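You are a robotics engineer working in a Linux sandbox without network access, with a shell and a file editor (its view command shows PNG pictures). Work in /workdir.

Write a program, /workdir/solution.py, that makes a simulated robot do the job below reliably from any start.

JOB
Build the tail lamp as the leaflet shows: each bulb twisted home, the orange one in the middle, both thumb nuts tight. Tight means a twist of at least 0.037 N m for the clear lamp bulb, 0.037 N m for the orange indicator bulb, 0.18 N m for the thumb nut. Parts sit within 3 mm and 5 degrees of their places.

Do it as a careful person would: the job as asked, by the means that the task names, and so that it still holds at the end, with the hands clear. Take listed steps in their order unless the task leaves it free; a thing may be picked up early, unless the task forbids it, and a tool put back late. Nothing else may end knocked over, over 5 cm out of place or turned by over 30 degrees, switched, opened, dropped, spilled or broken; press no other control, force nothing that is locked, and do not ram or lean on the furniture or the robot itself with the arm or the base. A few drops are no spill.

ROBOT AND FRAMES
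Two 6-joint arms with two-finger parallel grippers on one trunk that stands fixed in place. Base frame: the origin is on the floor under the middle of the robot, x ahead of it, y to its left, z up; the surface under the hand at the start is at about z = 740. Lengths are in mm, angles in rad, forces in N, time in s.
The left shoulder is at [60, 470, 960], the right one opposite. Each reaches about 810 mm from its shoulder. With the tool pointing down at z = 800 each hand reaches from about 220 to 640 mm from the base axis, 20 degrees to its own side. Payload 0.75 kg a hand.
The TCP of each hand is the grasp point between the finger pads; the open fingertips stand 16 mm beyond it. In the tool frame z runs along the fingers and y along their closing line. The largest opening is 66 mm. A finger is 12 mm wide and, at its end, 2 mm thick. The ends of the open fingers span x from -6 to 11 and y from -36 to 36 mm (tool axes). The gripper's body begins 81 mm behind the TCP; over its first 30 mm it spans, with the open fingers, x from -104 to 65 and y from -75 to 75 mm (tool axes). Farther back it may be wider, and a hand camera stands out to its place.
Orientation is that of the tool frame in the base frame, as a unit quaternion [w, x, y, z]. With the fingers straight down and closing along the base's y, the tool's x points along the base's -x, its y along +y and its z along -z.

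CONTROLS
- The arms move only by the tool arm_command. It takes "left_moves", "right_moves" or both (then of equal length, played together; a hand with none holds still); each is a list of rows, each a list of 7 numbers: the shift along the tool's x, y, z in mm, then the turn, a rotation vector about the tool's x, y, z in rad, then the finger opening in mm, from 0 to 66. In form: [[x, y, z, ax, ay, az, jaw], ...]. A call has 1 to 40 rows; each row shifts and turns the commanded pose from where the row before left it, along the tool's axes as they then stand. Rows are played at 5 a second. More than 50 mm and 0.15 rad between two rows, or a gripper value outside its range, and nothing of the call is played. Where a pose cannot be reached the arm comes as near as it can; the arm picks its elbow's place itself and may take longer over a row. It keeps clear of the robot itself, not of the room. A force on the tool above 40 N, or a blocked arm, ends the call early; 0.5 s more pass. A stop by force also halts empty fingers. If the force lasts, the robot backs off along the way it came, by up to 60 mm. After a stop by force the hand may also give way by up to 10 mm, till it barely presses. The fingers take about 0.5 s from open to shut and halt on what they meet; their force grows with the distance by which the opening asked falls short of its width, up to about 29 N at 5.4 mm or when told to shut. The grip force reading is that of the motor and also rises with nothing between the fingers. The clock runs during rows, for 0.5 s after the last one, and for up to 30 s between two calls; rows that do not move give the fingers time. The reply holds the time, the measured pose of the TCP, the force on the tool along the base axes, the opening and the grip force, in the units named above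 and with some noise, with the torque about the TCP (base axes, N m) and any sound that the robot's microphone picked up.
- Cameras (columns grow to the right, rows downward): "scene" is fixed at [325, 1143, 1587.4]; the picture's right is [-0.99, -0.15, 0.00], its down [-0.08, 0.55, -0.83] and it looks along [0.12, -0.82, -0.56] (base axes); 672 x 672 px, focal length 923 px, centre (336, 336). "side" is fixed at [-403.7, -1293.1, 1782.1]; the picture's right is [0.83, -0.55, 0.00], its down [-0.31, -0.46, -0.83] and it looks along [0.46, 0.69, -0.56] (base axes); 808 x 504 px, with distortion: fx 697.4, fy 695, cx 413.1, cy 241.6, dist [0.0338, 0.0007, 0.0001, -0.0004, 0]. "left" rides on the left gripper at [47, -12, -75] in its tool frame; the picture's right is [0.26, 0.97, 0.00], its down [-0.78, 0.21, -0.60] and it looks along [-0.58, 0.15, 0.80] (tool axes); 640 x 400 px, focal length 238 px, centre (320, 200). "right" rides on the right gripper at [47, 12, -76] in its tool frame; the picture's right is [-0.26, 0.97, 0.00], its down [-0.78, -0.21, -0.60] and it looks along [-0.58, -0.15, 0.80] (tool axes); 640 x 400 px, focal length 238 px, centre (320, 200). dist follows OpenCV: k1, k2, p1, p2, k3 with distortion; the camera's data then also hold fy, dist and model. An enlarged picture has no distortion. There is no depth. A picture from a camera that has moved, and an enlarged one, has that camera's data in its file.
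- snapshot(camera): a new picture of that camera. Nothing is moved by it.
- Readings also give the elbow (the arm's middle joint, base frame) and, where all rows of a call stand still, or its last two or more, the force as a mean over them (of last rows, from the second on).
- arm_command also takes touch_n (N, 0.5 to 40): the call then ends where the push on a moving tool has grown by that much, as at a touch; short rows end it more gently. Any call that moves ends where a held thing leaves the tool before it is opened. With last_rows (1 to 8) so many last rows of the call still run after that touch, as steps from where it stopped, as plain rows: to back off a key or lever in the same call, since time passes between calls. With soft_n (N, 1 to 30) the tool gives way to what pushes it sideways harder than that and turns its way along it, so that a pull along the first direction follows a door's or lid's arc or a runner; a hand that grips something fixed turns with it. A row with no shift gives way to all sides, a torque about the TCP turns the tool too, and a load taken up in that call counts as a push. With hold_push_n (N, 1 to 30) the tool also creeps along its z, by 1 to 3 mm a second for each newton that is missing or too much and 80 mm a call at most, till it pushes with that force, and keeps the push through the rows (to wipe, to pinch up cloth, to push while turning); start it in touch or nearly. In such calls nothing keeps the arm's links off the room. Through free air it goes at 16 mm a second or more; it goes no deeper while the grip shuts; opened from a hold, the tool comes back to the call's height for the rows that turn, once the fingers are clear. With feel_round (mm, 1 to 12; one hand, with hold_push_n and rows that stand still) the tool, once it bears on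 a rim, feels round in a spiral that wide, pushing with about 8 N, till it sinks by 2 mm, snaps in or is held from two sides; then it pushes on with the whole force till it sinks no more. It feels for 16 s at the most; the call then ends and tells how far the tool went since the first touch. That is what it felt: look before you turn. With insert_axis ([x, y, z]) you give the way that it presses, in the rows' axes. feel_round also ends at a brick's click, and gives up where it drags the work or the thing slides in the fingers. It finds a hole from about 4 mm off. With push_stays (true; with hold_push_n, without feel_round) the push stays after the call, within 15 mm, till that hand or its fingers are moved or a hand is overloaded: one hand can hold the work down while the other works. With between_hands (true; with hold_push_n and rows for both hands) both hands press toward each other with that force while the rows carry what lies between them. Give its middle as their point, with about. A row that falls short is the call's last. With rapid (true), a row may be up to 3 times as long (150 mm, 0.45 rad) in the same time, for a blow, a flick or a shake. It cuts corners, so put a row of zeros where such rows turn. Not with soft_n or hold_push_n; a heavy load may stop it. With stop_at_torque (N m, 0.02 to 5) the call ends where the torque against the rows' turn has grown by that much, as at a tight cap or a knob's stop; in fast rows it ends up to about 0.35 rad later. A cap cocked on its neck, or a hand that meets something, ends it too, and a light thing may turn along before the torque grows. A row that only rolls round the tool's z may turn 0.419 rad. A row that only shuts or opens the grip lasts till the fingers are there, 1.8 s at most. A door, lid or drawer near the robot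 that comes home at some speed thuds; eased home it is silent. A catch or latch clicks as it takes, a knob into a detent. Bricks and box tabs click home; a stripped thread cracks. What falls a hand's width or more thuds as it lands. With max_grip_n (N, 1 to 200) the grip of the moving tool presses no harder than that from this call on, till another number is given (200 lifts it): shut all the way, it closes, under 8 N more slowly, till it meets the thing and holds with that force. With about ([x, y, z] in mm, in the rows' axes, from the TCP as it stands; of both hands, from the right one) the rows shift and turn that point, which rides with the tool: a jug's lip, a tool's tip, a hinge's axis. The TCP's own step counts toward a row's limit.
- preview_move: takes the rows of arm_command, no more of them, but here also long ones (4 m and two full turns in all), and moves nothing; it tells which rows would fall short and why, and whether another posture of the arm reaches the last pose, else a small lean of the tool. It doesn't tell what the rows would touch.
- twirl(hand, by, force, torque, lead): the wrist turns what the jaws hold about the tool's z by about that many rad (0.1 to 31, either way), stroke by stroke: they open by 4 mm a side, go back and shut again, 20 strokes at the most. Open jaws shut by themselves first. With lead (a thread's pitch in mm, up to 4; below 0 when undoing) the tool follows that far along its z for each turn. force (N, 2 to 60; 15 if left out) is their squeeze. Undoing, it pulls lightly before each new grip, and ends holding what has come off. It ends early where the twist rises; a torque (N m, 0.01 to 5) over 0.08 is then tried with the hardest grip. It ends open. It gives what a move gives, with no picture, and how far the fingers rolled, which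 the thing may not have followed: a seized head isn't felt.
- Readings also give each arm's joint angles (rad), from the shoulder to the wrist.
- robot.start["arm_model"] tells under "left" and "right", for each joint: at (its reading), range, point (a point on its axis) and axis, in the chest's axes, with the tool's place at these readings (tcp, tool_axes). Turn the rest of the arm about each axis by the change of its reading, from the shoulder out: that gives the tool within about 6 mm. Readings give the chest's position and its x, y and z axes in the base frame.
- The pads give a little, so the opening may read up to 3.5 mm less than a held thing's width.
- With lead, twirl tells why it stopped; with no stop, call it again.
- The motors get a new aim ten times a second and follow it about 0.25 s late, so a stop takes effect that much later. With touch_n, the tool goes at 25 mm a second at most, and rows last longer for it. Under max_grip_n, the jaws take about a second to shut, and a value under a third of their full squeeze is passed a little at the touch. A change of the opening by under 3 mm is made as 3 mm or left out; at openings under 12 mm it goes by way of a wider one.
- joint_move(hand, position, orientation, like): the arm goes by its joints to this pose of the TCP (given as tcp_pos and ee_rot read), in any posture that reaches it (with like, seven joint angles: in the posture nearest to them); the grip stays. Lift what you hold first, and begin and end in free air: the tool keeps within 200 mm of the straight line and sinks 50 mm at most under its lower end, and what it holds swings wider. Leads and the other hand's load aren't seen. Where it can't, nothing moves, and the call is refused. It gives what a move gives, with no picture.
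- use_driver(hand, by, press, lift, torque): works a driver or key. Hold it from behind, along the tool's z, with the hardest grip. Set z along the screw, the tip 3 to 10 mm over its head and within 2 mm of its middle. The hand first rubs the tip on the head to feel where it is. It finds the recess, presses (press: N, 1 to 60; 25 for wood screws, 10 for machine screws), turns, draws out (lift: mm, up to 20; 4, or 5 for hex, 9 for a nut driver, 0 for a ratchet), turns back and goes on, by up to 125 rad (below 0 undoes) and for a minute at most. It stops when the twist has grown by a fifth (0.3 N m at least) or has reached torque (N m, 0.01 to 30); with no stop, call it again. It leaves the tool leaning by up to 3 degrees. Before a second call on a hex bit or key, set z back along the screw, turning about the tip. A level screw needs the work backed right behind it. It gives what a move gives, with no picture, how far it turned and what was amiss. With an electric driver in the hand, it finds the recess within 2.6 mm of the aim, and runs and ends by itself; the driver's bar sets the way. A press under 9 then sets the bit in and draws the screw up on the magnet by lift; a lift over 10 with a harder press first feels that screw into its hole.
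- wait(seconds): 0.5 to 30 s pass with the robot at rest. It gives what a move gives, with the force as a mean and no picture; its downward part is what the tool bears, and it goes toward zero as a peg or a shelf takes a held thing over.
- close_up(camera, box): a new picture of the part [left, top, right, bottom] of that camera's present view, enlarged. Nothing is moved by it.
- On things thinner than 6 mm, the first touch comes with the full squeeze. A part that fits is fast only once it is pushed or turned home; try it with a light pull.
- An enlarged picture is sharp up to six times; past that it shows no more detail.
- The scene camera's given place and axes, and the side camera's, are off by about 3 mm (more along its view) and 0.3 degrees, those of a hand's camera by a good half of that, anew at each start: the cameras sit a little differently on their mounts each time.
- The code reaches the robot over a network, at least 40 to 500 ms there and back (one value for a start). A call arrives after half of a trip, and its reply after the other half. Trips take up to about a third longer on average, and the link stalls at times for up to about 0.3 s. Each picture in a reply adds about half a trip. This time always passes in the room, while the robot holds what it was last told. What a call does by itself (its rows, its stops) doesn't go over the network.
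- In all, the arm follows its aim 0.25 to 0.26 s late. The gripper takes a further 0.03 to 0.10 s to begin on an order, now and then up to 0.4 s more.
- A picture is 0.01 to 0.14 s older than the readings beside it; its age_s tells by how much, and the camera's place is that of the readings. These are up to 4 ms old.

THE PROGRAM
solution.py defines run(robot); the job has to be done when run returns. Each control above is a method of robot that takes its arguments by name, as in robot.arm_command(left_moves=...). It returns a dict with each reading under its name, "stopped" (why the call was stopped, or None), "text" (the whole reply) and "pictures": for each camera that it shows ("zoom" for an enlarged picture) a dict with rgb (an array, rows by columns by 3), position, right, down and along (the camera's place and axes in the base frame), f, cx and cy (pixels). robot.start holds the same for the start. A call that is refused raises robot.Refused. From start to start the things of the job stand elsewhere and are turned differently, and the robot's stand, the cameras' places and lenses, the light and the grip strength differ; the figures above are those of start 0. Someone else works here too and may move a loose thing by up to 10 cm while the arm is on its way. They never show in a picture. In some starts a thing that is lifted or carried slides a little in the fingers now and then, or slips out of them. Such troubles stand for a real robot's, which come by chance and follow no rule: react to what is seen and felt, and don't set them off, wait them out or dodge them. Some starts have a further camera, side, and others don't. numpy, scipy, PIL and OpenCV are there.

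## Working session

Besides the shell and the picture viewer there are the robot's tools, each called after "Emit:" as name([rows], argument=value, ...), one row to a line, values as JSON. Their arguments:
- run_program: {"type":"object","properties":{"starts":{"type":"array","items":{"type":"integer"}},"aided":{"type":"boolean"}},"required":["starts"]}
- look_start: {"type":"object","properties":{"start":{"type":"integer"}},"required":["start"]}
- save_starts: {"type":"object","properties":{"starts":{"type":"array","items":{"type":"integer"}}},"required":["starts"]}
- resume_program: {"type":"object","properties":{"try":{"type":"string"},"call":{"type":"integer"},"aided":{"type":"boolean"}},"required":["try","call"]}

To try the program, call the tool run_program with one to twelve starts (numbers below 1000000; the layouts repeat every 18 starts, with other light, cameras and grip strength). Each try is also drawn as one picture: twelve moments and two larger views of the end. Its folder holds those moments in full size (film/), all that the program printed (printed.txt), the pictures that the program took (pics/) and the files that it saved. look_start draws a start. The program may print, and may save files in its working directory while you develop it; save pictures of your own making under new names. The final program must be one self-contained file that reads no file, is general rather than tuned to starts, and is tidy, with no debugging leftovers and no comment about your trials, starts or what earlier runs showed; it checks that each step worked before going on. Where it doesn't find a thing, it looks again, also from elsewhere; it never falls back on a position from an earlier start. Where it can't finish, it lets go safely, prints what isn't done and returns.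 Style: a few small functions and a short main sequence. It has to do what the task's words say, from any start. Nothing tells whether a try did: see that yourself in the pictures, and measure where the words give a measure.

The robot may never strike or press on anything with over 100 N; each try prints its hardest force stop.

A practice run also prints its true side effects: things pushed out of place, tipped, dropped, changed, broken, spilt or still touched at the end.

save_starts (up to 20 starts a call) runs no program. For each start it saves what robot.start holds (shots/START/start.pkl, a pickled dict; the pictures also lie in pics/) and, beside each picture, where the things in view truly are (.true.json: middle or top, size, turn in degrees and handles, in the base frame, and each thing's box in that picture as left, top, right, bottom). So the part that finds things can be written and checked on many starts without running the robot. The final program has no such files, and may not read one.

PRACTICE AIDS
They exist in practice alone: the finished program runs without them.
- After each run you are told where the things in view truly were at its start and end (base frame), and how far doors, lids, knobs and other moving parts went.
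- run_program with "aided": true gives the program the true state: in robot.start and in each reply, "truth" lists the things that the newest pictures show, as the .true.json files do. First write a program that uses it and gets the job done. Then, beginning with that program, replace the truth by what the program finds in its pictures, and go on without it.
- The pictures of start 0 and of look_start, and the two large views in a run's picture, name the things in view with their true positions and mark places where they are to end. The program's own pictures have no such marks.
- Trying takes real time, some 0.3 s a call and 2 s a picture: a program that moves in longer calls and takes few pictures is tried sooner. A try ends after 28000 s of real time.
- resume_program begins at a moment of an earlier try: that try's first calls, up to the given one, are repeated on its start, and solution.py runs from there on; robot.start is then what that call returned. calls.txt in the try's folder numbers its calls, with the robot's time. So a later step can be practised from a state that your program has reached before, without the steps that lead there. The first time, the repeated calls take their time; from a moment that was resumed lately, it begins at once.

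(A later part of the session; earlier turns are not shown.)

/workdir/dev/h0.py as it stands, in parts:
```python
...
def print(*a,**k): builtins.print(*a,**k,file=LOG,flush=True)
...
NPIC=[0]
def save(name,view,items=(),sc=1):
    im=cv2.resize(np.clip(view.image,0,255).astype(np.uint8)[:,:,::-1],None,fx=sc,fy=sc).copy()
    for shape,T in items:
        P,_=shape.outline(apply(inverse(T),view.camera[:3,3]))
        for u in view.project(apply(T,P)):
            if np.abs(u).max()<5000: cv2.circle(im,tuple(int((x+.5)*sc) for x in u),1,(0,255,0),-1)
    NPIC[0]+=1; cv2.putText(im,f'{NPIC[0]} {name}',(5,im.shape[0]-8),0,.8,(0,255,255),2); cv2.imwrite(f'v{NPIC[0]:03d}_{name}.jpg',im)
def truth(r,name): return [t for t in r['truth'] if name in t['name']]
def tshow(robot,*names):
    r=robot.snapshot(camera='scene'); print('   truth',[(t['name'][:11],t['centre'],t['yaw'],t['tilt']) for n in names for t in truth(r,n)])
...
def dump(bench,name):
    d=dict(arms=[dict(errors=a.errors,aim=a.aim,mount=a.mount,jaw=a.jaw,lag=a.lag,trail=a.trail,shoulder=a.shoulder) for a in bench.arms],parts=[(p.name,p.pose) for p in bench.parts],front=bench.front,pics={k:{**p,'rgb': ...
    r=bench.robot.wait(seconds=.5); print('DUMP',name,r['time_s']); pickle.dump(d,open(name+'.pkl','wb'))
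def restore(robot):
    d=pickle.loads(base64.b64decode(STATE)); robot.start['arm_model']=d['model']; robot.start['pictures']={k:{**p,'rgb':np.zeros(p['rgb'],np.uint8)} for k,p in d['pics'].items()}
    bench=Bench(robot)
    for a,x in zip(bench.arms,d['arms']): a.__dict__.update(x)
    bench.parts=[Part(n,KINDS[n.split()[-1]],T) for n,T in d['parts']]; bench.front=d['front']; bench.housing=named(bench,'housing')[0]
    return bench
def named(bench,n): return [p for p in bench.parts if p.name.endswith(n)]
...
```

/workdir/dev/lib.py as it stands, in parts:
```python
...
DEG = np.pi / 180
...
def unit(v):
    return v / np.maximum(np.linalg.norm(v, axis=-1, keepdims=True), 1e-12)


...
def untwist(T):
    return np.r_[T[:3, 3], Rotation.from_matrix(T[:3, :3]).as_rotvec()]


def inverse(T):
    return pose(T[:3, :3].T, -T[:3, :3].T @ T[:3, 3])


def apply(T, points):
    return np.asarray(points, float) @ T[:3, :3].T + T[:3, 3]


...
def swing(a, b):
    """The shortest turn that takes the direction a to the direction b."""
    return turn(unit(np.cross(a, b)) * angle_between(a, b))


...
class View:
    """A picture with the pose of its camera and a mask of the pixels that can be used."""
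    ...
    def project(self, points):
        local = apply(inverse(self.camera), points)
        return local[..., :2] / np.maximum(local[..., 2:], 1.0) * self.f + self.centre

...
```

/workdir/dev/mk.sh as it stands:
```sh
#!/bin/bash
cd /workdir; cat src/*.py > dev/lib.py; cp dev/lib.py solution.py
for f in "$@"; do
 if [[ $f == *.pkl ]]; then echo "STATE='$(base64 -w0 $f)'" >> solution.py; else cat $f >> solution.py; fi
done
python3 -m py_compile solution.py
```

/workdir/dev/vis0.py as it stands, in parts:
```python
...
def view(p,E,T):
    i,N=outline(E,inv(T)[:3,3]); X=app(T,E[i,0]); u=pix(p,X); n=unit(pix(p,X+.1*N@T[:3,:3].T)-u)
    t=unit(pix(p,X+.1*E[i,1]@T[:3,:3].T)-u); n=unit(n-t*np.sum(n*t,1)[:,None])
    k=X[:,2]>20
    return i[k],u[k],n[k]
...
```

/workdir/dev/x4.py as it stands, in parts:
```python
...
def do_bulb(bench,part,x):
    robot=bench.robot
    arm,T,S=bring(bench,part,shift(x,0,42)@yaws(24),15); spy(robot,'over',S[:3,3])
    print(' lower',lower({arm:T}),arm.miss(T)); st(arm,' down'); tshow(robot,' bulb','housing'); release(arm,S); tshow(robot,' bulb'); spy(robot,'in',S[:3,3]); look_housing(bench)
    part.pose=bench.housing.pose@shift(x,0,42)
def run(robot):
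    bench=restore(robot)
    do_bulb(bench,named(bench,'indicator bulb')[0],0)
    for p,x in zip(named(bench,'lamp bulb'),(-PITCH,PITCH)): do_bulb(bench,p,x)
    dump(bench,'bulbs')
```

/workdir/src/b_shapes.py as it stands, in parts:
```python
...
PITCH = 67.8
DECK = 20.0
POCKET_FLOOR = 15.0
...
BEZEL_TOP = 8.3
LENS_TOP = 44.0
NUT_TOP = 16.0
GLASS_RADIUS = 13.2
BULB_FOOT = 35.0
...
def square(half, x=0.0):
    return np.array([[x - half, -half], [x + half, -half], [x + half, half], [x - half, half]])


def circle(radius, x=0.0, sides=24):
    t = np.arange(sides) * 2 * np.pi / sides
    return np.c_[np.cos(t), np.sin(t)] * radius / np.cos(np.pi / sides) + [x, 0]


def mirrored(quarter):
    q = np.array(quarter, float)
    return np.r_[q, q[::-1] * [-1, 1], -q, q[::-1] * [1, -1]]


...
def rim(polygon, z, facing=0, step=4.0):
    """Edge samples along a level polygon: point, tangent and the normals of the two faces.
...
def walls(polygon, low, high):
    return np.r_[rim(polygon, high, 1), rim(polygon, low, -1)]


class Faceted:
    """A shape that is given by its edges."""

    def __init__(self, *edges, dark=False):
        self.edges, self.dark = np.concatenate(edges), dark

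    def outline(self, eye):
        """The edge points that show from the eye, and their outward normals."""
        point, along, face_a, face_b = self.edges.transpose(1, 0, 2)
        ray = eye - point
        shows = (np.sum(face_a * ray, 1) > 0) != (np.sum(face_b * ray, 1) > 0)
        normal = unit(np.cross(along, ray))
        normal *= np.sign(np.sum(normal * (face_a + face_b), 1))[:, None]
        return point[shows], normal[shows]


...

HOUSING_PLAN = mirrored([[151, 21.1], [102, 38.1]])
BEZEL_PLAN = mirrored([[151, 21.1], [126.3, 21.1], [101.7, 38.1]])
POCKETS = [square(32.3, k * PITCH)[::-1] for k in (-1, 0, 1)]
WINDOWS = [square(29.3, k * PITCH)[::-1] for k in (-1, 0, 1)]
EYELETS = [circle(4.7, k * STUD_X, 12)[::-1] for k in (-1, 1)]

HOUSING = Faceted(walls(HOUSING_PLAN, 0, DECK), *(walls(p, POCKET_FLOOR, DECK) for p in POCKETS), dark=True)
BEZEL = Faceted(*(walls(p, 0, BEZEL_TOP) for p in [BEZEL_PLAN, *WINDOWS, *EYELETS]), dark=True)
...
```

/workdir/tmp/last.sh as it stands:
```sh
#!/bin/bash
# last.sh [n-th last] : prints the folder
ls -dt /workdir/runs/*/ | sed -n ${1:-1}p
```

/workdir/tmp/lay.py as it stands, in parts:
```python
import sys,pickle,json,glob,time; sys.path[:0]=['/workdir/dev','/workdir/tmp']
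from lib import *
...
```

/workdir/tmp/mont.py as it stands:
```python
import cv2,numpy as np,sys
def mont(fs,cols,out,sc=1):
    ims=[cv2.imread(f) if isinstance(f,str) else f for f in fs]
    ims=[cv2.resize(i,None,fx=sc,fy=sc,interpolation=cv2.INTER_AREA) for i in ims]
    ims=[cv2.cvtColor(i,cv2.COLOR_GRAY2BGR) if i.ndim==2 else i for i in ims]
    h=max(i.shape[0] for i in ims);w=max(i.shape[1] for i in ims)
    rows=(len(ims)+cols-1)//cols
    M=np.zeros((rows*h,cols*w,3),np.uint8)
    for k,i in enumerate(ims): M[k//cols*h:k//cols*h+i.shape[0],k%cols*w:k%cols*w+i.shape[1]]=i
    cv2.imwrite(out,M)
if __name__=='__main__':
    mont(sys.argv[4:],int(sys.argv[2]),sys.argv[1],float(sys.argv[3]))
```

Emit:
resume_program(try="018_start13", call=57, aided=true)

```text
start 13: the program ran to its end; ended at 361 s after 125 calls; force stops 0; side effects: none; picture: runs/023_start13/film.png
truly, at the start (base frame, mm): lamp housing middle [365.0, 19.0, 763.0], turned 80.0 degrees; red lens middle [236.0, 176.0, 762.0], turned 76.0 degrees; orange lens middle [326.0, 375.0, 762.0], turned -172.0 degrees; clear lens middle [356.0, 253.0, 762.0], turned -4.0 degrees; lamp bezel middle [490.0, -13.0, 744.0], turned -89.0 degrees; clear lamp bulb middle [252.0, -68.0, 751.0], turned 131.0 degrees; orange indicator bulb middle [223.0, -365.0, 751.0], turned -130.0 degrees; clear lamp bulb middle [432.0, -346.0, 751.0], turned -86.0 degrees; thumb nut middle [413.0, -256.0, 748.0], turned 156.0 degrees; thumb nut middle [381.0, -186.0, 748.0], turned 6.0 degrees; bulb block middle [350.0, -340.0, 748.0], turned -90.0 degrees; leaflet middle [724.0, 47.0, 873.0], turned -81.0 degrees
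truly, at the end (base frame, mm): lamp housing middle [365.0, 19.0, 763.0], turned 80.0 degrees; red lens middle [236.0, 176.0, 762.0], turned 76.0 degrees; orange lens middle [326.0, 375.0, 762.0], turned -172.0 degrees; clear lens middle [356.0, 253.0, 762.0], turned -4.0 degrees; lamp bezel middle [490.0, -13.0, 744.0], turned -89.0 degrees; clear lamp bulb middle [365.0, -51.0, 768.0], turned -127.0 degrees; orange indicator bulb middle [366.0, 27.0, 771.0], turned 162.0 degrees; clear lamp bulb middle [377.0, 94.0, 771.0], turned -109.0 degrees; thumb nut middle [413.0, -256.0, 748.0], turned 156.0 degrees; thumb nut middle [381.0, -186.0, 748.0], turned 6.0 degrees; bulb block middle [350.0, -340.0, 748.0], turned -90.0 degrees; leaflet middle [724.0, 47.0, 873.0], turned -81.0 degrees
```

```bash
cd /workdir; cd $(tmp/last.sh); pwd; cut -c1-270 log.txt; python3 ../../tmp/mont.py /workdir/tmp/m.png 4 0.55 $(ls v*.jpg | head -16)
```

```text
/workdir/runs/023_start13
inspect orange indicator bulb 0.88 0.79769444 [-2.5 11.5 -0.2]
 plan right 0.0 [ 41.4  30.7 126.   -6.7  43.9 -49.5] lean 18.0 None
 hover 0.88162214 [ 0.1 -0.5 -0.2  0.2 -0.   0. ]
 at True [-0.5 -0.5  0.2 -0.  -0.  -0. ]
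 grip 195.0 [ 223.3 -349.1  760.4] F [2.3, 1.2, 3.4] M [-0.03, 0.01, -0.03] w 24.8 12.5 | 
 lift 196.6 [ 221.4 -352.1  792.4] F [4.5, 4.8, -5.2] M [0.0, -0.16, -0.06] w 24.8 13.0 | 
 inhand 0.8887456 [-0.  -0.2 -0.2 -0.5 -1.5 -0. ]
 housing 0.68018335 123.79337 [ 0.1  0.3 -0.2 -0.  -0.1  0.1]
 inhand 0.9056604 [ 0.4 -0.   0.2  0.1  0.9 -0. ]
 place [ 75.1  64.2  69.1 -79.   56.6 124.9]
 over True [ -0.2  -0.2 -15.8   0.    0.    0. ]
 lower 0.23120397321804376 [-0.3  0.5 -0.2 -0.   0.   0. ]
 down 227.7 [359.2  26.4 788.2] F [-0.8, -6.9, 6.3] M [-0.11, -0.13, -0.07] w 24.8 12.5 | 
   truth [('clear lamp ', [252.0, -68.0, 751.0], 131.0, 80), ('orange indi', [365.0, 26.0, 774.0], 162.0, 2), ('clear lamp ', [432.0, -346.0, 751.0], -86.0, 80), ('lamp housin', [365.0, 19.0, 763.0], 80.0, 0)]
   truth [('clear lamp ', [252.0, -68.0, 751.0], 131.0, 80), ('orange indi', [366.0, 27.0, 771.0], 161.0, 0), ('clear lamp ', [432.0, -346.0, 751.0], -86.0, 80)]
 housing 0.9737991 223.0 [-0.1 -0.   0.2 -0.   0.  -0.1]
inspect clear lamp bulb 0.65 0.8695291 [-1.  -9.9 -0. ]
 plan right 0.0 [ 52.1  41.8 104.1  60.3  28.5 -82.3] lean 27.0 None
 hover 0.87296104 [ 0.2  0.2  0.3 -0.7 -0.2  0. ]
 at True [-0.2 -0.4 -1.  -0.  -0.   0. ]
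 grip 260.0 [252.8 -79.4 762.5] F [-4.2, -5.2, 4.0] M [-0.04, 0.0, 0.05] w 24.8 13.2 | 
 lift 261.6 [252.4 -82.  787.6] F [0.9, 1.6, -7.4] M [0.02, -0.14, -0.03] w 24.8 12.7 | 
 inhand 0.86365813 [ 0.8  0.1  1.2 -0.1  4.5  0. ]
 housing 0.9276365 187.38257 [ 0.1  0.2 -0.   0.  -0.  -0. ]
 inhand 0.8239716 [-0.3  0.1  1.1 -1.5  1.8  0. ]
 place [ 42.7  49.8 104.3 128.3  40.7  23.2]
 over True [  0.4   0.4 -15.8  -0.   -0.   -0. ]
 lower 14.541174915523584 [ -1.4  -0.9 -14.5  -0.    0.   -0. ]
 down 281.5 [353.9 -48.4 796. ] F [-0.9, -0.9, 1.9] M [0.27, 0.03, 0.0] w 24.8 12.5 | 
   truth [('clear lamp ', [354.0, -38.0, 784.0], -73.0, 7), ('orange indi', [366.0, 27.0, 771.0], 161.0, 0), ('clear lamp ', [432.0, -346.0, 751.0], -86.0, 80), ('lamp housin', [365.0, 19.0, 763.0], 80.0, 0)]
   truth [('clear lamp ', [365.0, -51.0, 768.0], -127.0, 85), ('orange indi', [366.0, 27.0, 771.0], 161.0, 0), ('clear lamp ', [432.0, -346.0, 751.0], -86.0, 80)]
 housing 0.9741379 226.0 [-0.1 -0.1  0.1 -0.   0.  -0. ]
inspect clear lamp bulb 0.74 0.672729 [-6.5  6.  -0.3]
 plan right 0.0 [ 40.2  45.9 105.7 -60.9  48.7 -58. ] lean 41.0 None
 hover 0.8113573 [ 0.1  0.2  3.9  1.8 -0.1  0. ]
 at True [-0.6 -0.1 -0.3 -0.   0.   0. ]
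 grip 318.8 [ 418.  -332.6  759.3] F [-6.5, -4.7, 3.8] M [0.18, -0.1, 0.04] w 24.8 12.5 | 
 lift 320.4 [ 418.3 -332.5  787.3] F [5.0, 4.1, -7.8] M [0.16, -0.08, 0.05] w 24.8 12.4 | 
 inhand 0.9276583 [-0.7  0.1 -1.9  3.1 -2.8 -0. ]
 housing 0.9245283 98.0 [ 0.2 -0.3 -0.2 -0.   0.1  0. ]
 inhand 0.8642369 [ 0.1 -0.  -0.3  0.2  0.2  0. ]
 place [ 53.6  63.7  53.7  37.8  36.  -67.8]
 over True [  0.6   0.2 -15.1   0.    0.   -0. ]
 lower 7.292035242759766 [-1.  -0.7 -7.3 -0.  -0.   0. ]
 down 347.5 [379.   91.1 798.8] F [-5.7, -8.5, 7.7] M [-0.05, -0.06, -0.1] w 24.8 13.2 | 
   truth [('clear lamp ', [365.0, -51.0, 768.0], -127.0, 85), ('orange indi', [366.0, 27.0, 771.0], 161.0, 0), ('clear lamp ', [377.0, 96.0, 781.0], -109.0, 3), ('lamp housin', [365.0, 19.0, 763.0], 80.0, 0)]
   truth [('clear lamp ', [365.0, -51.0, 768.0], -127.0, 85), ('orange indi', [366.0, 27.0, 771.0], 162.0, 0), ('clear lamp ', [377.0, 94.0, 771.0], -109.0, 0)]
 housing 0.97590363 243.0 [-0.2  0.1  0.2  0.   0.1  0. ]
DUMP bulbs 361.0
```

View /workdir/tmp/m.png

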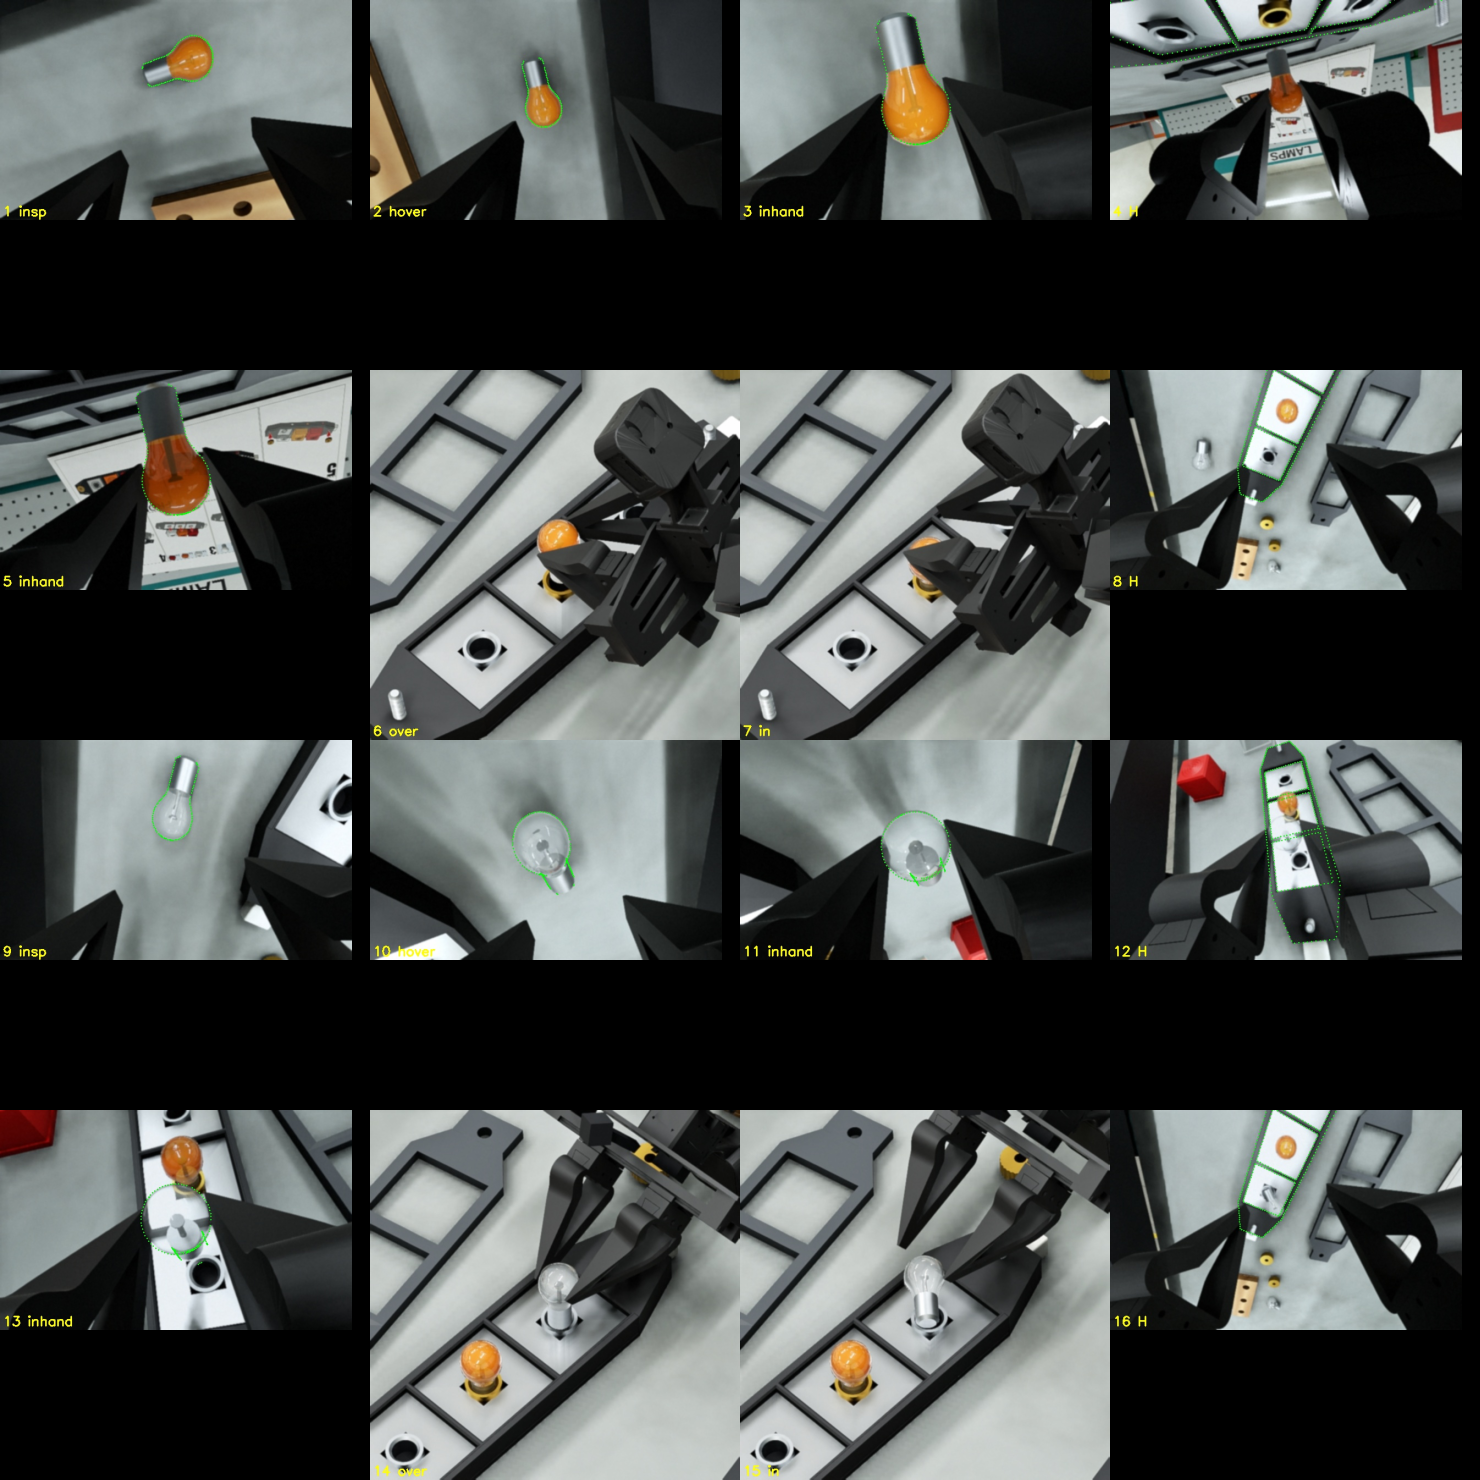

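```bash
cd /workdir; python3 - <<'E'
s=open('src/b_shapes.py').read()
a=s.index('class Faceted'); b=s.index('HOUSING_PLAN =')
s=s[:a]+'''def stacked(section, profile):
    """The corners of a convex solid whose section has, at each height, the given size."""
    return np.array([[x, y, z] for z, size in profile for x, y in section(size)])


def silhouette(solids, eye, step):
    """Points along the outline of some convex solids as the eye sees them, and their outward normals."""
    depth = np.linalg.norm(eye)
    axes = swing(Z, -eye / depth + 1e-6)[:3, :3]
    hulls, points, normals = [], [], []
    for solid in solids:
        local = (solid - eye) @ axes
        seen = local[:, :2] * depth / local[:, 2:]
        order = cv2.convexHull(seen.astype(np.float32), returnPoints=False)[:, 0]
        hulls.append(np.c_[solid, seen][np.r_[order, order[0]]])
    for hull in hulls:
        length = np.r_[0, np.cumsum(np.linalg.norm(np.diff(hull[:, 3:], axis=0), axis=1))]
        behind, ahead = (np.stack([np.interp(np.arange(0, length[-1] - step, step) + d, length, c) for c in hull.T], 1)
                         for d in (0, step / 2))
        point, shows = (behind + ahead) / 2, np.ones(len(ahead), bool)
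        for other in (other[:, 3:] for other in hulls if other is not hull):
            inward = np.diff(other, axis=0) @ [[0, 1], [-1, 0]]
            shows &= np.any(point[:, 3:] @ inward.T < np.sum(other[1:] * inward, 1), axis=1)
        points.append(point[shows, :3])
        normals.append(unit(np.cross((ahead - behind)[shows, :3], points[-1] - eye)))
    return points, normals


class Shape:
    """The edges by which a part is seen: fixed lines, and the outline of convex solids."""

    def __init__(self, lines=(), solids=(), step=1.5, dark=False):
        self.lines = np.concatenate([np.empty((0, 4, 3)), *lines])
        self.solids, self.step, self.dark = solids, step, dark

    def outline(self, eye):
        """The edge points that show from the eye, and their outward normals."""
        point, along, face_a, face_b = self.lines.transpose(1, 0, 2)
        ray = eye - point
        shows = (np.sum(face_a * ray, 1) > 0) != (np.sum(face_b * ray, 1) > 0)
        normal = unit(np.cross(along, ray))
        normal *= np.sign(np.sum(normal * (face_a + face_b), 1))[:, None]
        points, normals = silhouette(self.solids, eye, self.step)
        return np.concatenate([point[shows], *points]), np.concatenate([normal[shows], *normals])


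'''+s[b:]
a=s.index('HOUSING = Faceted'); b=s.index('PAD =')
s=s[:a]+'''GLASS = [(GLASS_RADIUS * np.sin(a), GLASS_RADIUS * np.cos(a)) for a in np.arange(-20, 91, 10) * DEG]

HOUSING = Shape([walls(HOUSING_PLAN, 0, DECK), *(walls(p, POCKET_FLOOR, DECK) for p in POCKETS)], dark=True)
BEZEL = Shape([walls(p, 0, BEZEL_TOP) for p in [BEZEL_PLAN, *WINDOWS, *EYELETS]], dark=True)
BLOCK = Shape([rim(mirrored([[80, 24]]), 17), *(rim(circle(8.75, k * 55, 12), 17) for k in (-1, 0, 1))])
NUT = Shape([rim(circle(4.0, sides=18), NUT_TOP)], [stacked(circle, [(0, 13.7), (NUT_TOP, 13.7)])])
LENS = Shape([rim(square(25.6), LENS_TOP, step=3)],
             [stacked(square, [(0, 31.6), (4.5, 31.6)]), stacked(square, [(0, 28.6), (41, 27.8), (LENS_TOP, 25.6)])], 2)
BULB = Shape(solids=[stacked(circle, [(-BULB_FOOT, 5.5), (-33, 7.6), (-12, 7.6)]), stacked(circle, [(-14.5, 7.6), *GLASS])])

'''+s[b:]
s=s.replace("def circle(radius, x=0.0, sides=24)","def circle(radius, x=0.0, sides=36)").replace("\n\nGLASS = ","\nGLASS = ")
open('src/b_shapes.py','w').write(s)
s=open('dev/h0.py').read()
s=s.replace("NPIC[0]+=1; cv2.putText","NPIC[0]+=1\n    if items: pickle.dump((view.raw,view.camera,view.free.astype(bool),[T for _,T in items]),open(f'v{NPIC[0]:03d}_{name}.pk','wb'))\n    cv2.putText")
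s+='''_vi=View.__init__
def _vinit(self,picture,camera): _vi(self,picture,camera); self.raw={k:picture[k] for k in('rgb','f','cx','cy')}
View.__init__=_vinit
'''
open('dev/h0.py','w').write(s)
s=open('dev/x4.py').read()
s=s[:s.index('def run(robot)')]
open('dev/x4.py','w').write(s)
E
cat > dev/x6.py <<'E'
def run(robot):
    bench=restore(robot)
    do_bulb(bench,named(bench,'indicator bulb')[0],0)
    for p,x in zip(named(bench,'lamp bulb'),(-PITCH,PITCH)): do_bulb(bench,p,x)
    dump(bench,'bulbs')
E
dev/mk.sh tmp/s13cal.pkl dev/h0.py dev/x4.py dev/x6.py
cat > tmp/ov.py <<'E'
import sys,pickle,glob; sys.path[:0]=['/workdir/dev','/workdir/tmp']
from lib import *; from mont import mont
np.set_printoptions(precision=1,suppress=True,linewidth=200)
def load(f):
    raw,cam,free,Ts=pickle.load(open(f,'rb')); v=View(raw,cam); v.free=free.astype(np.float32); v.rgb=raw['rgb']; return v,Ts[0]
def draw(v,shape,T,sc=2,crop=None,normals=False,txt=''):
    im=cv2.resize(v.rgb[:,:,::-1],None,fx=sc,fy=sc).copy(); P,N=shape.outline(apply(inverse(T),v.camera[:3,3])); U=(v.project(apply(T,P))+.5)*sc-.5; W=(v.project(apply(T,P+2*N))+.5)*sc-.5
    for u,w in zip(U,W):
        if np.abs(u).max()<5000:
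            cv2.circle(im,tuple(int(round(x)) for x in u),1,(0,255,0),-1)
            if normals: cv2.line(im,tuple(int(round(x)) for x in u),tuple(int(round(x)) for x in w),(255,0,0))
    if crop:
        c=(U.min(0)+U.max(0))/2; im=cv2.getRectSubPix(im,(crop,crop),tuple(map(float,np.round(c)+.5)))
    cv2.putText(im,txt,(3,14),0,.5,(0,255,255),1); return im
def dv(A,B): return untwist(inverse(A)@B)*[1,1,1,57.3,57.3,57.3]
E
python3 -c "
import sys; sys.path[:0]=['dev']
from lib import *
for S in (BULB,LENS,NUT):
    P,N=S.outline(np.array([50,20,100.])); print(len(P),np.mean(np.sum((P-P.mean(0))*N,1)>0))
    P,N=S.outline(np.array([0,0,1e5])); print(len(P),np.mean(np.sum((P-P.mean(0))*N,1)>0))
"; cat tmp/mont.py; df -h /workdir | tail -1; du -sh runs
```

```text
60 1.0
55 1.0
233 1.0
194 1.0
87 1.0
75 1.0
import cv2,numpy as np,sys
def mont(fs,cols,out,sc=1):
    ims=[cv2.imread(f) if isinstance(f,str) else f for f in fs]
    ims=[cv2.resize(i,None,fx=sc,fy=sc,interpolation=cv2.INTER_AREA) for i in ims]
    ims=[cv2.cvtColor(i,cv2.COLOR_GRAY2BGR) if i.ndim==2 else i for i in ims]
    h=max(i.shape[0] for i in ims);w=max(i.shape[1] for i in ims)
    rows=(len(ims)+cols-1)//cols
    M=np.zeros((rows*h,cols*w,3),np.uint8)
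    for k,i in enumerate(ims): M[k//cols*h:k//cols*h+i.shape[0],k%cols*w:k%cols*w+i.shape[1]]=i
    cv2.imwrite(out,M)
if __name__=='__main__':
    mont(sys.argv[4:],int(sys.argv[2]),sys.argv[1],float(sys.argv[3]))
/dev/vda        252G  3.0G   79G   4% /
778M	runs
```

Emit:
resume_program(try="018_start13", call=57, aided=true)

```text
start 13: the program ran to its end; ended at 335 s after 107 calls; force stops 0; side effects: none; picture: runs/024_start13/film.png
truly, at the start (base frame, mm): lamp housing middle [365.0, 19.0, 763.0], turned 80.0 degrees; red lens middle [236.0, 176.0, 762.0], turned 76.0 degrees; orange lens middle [326.0, 375.0, 762.0], turned -172.0 degrees; clear lens middle [356.0, 253.0, 762.0], turned -4.0 degrees; lamp bezel middle [490.0, -13.0, 744.0], turned -89.0 degrees; clear lamp bulb middle [252.0, -68.0, 751.0], turned 131.0 degrees; orange indicator bulb middle [223.0, -365.0, 751.0], turned -130.0 degrees; clear lamp bulb middle [432.0, -346.0, 751.0], turned -86.0 degrees; thumb nut middle [413.0, -256.0, 748.0], turned 156.0 degrees; thumb nut middle [381.0, -186.0, 748.0], turned 6.0 degrees; bulb block middle [350.0, -340.0, 748.0], turned -90.0 degrees; leaflet middle [724.0, 47.0, 873.0], turned -81.0 degrees
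truly, at the end (base frame, mm): lamp housing middle [364.0, 18.0, 763.0], turned 81.0 degrees; red lens middle [236.0, 176.0, 762.0], turned 76.0 degrees; orange lens middle [326.0, 375.0, 762.0], turned -172.0 degrees; clear lens middle [356.0, 253.0, 762.0], turned -4.0 degrees; lamp bezel middle [490.0, -13.0, 744.0], turned -89.0 degrees; clear lamp bulb middle [354.0, -40.0, 771.0], turned -31.0 degrees; orange indicator bulb middle [365.0, 27.0, 771.0], turned 162.0 degrees; clear lamp bulb middle [376.0, 94.0, 771.0], turned -112.0 degrees; thumb nut middle [413.0, -256.0, 748.0], turned 156.0 degrees; thumb nut middle [381.0, -186.0, 748.0], turned 6.0 degrees; bulb block middle [350.0, -340.0, 748.0], turned -90.0 degrees; leaflet middle [724.0, 47.0, 873.0], turned -81.0 degrees
```

```bash
cd /workdir; cd $(tmp/last.sh); pwd; grep -v "grip\|lift\| at \|down\|housing 0" log.txt | cut -c1-200; grep wait calls.txt
```

```text
/workdir/runs/024_start13
inspect orange indicator bulb 0.87 0.7752809 [-2.  11.8  0.1]
 plan right 0.0 [ 41.6  30.3 126.3  -7.1  43.3 -48.1] lean 18.0 None
 hover 0.7842787 [ 0.1 -0.1 -0.3 -0.6 -0.   0. ]
 inhand 0.7623697 [-1.1 -0.3 -0.8 -0.8 -2.3  0. ]
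 inhand 0.8196721 [ 0.6  0.  -0.3 -0.1  1.1  0. ]
 place [ 74.8  63.7  69.5 -78.6  55.7 124.8]
 over True [  0.   -0.1 -14.   -0.   -0.    0. ]
 lower -0.4107559700124739 [-0.4 -0.2  0.4 -0.  -0.  -0. ]
   truth [('clear lamp ', [252.0, -68.0, 751.0], 131.0, 80), ('orange indi', [366.0, 27.0, 774.0], 162.0, 2), ('clear lamp ', [432.0, -346.0, 751.0], -86.0, 80), ('lamp housin', [365.0, 19.0, 763.0], 
   truth [('clear lamp ', [252.0, -68.0, 751.0], 131.0, 80), ('orange indi', [366.0, 27.0, 771.0], 162.0, 0), ('clear lamp ', [432.0, -346.0, 751.0], -86.0, 80)]
inspect clear lamp bulb 0.64 0.7815042 [ -1.  -10.    0.2]
 plan right 0.0 [ 52.   41.8 104.2  60.3  28.5 -82.4] lean 27.0 None
 hover 0.81534666 [ 0.2  0.2  0.7 -0.8 -0.3 -0. ]
 inhand 0.8484849 [ 2.   0.1  2.   0.6 -0.5  0. ]
 inhand 0.8181818 [ 0.1  0.  -0.1 -0.2  0.3  0. ]
 place [35.8 60.1 73.  64.  63.7 50.9]
 over True [  0.4  -0.  -14.9   0.   -0.    0. ]
 lower 0.12878085607667344 [-0.8 -0.2 -0.1  0.   0.   0. ]
   truth [('clear lamp ', [354.0, -41.0, 771.0], -31.0, 0), ('orange indi', [366.0, 27.0, 771.0], 161.0, 0), ('clear lamp ', [432.0, -346.0, 751.0], -86.0, 80), ('lamp housin', [364.0, 18.0, 763.0], 8
   truth [('clear lamp ', [354.0, -40.0, 771.0], -31.0, 0), ('orange indi', [366.0, 27.0, 771.0], 161.0, 0), ('clear lamp ', [432.0, -346.0, 751.0], -86.0, 80)]
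inspect clear lamp bulb 0.7 0.6397762 [-9.3  8.1  0.1]
 plan right 0.0 [ 40.7  46.2 104.5 -58.4  50.2 -57.2] lean 41.0 None
 hover 0.872093 [ 0.  -0.2  0.6  3.4 -0.1  0. ]
 inhand 0.8545455 [-0.5 -0.1 -1.9 -1.3 -1.3  0. ]
 inhand 0.80124503 [ 0.4 -0.1 -0.2  0.   0.5 -0. ]
 place [ 52.2  64.5  52.8  43.3  39.1 -71.1]
 over True [ -0.1   0.  -13.8   0.    0.    0. ]
 lower 0.3965521602582385 [-0.6  0.2 -0.4 -0.   0.   0. ]
   truth [('clear lamp ', [354.0, -41.0, 771.0], -31.0, 0), ('orange indi', [366.0, 26.0, 771.0], 161.0, 0), ('clear lamp ', [377.0, 94.0, 774.0], -108.0, 1), ('lamp housin', [364.0, 18.0, 763.0], 80.
   truth [('clear lamp ', [354.0, -40.0, 771.0], -31.0, 0), ('orange indi', [365.0, 27.0, 771.0], 162.0, 0), ('clear lamp ', [376.0, 94.0, 771.0], -112.0, 0)]
DUMP bulbs 334.7
57 171.7 s wait
164 334.7 s wait
```

```bash
cd /workdir && wc -l src/*.py dev/*.py
```

```text
    94 src/a_geom.py
   160 src/b_shapes.py
   128 src/c_vision.py
   242 src/d_arm.py
   164 src/e_plan.py
    58 src/f_cal.py
    63 dev/base0.py
    17 dev/e1.py
    41 dev/e2.py
    15 dev/e3.py
    13 dev/e4.py
    23 dev/e5.py
    10 dev/e6.py
    46 dev/h0.py
   846 dev/lib.py
    75 dev/vis0.py
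    73 dev/x0.py
    36 dev/x1.py
    35 dev/x2.py
    12 dev/x3.py
    48 dev/x4.py
    16 dev/x5.py
     5 dev/x6.py
  2220 total
```

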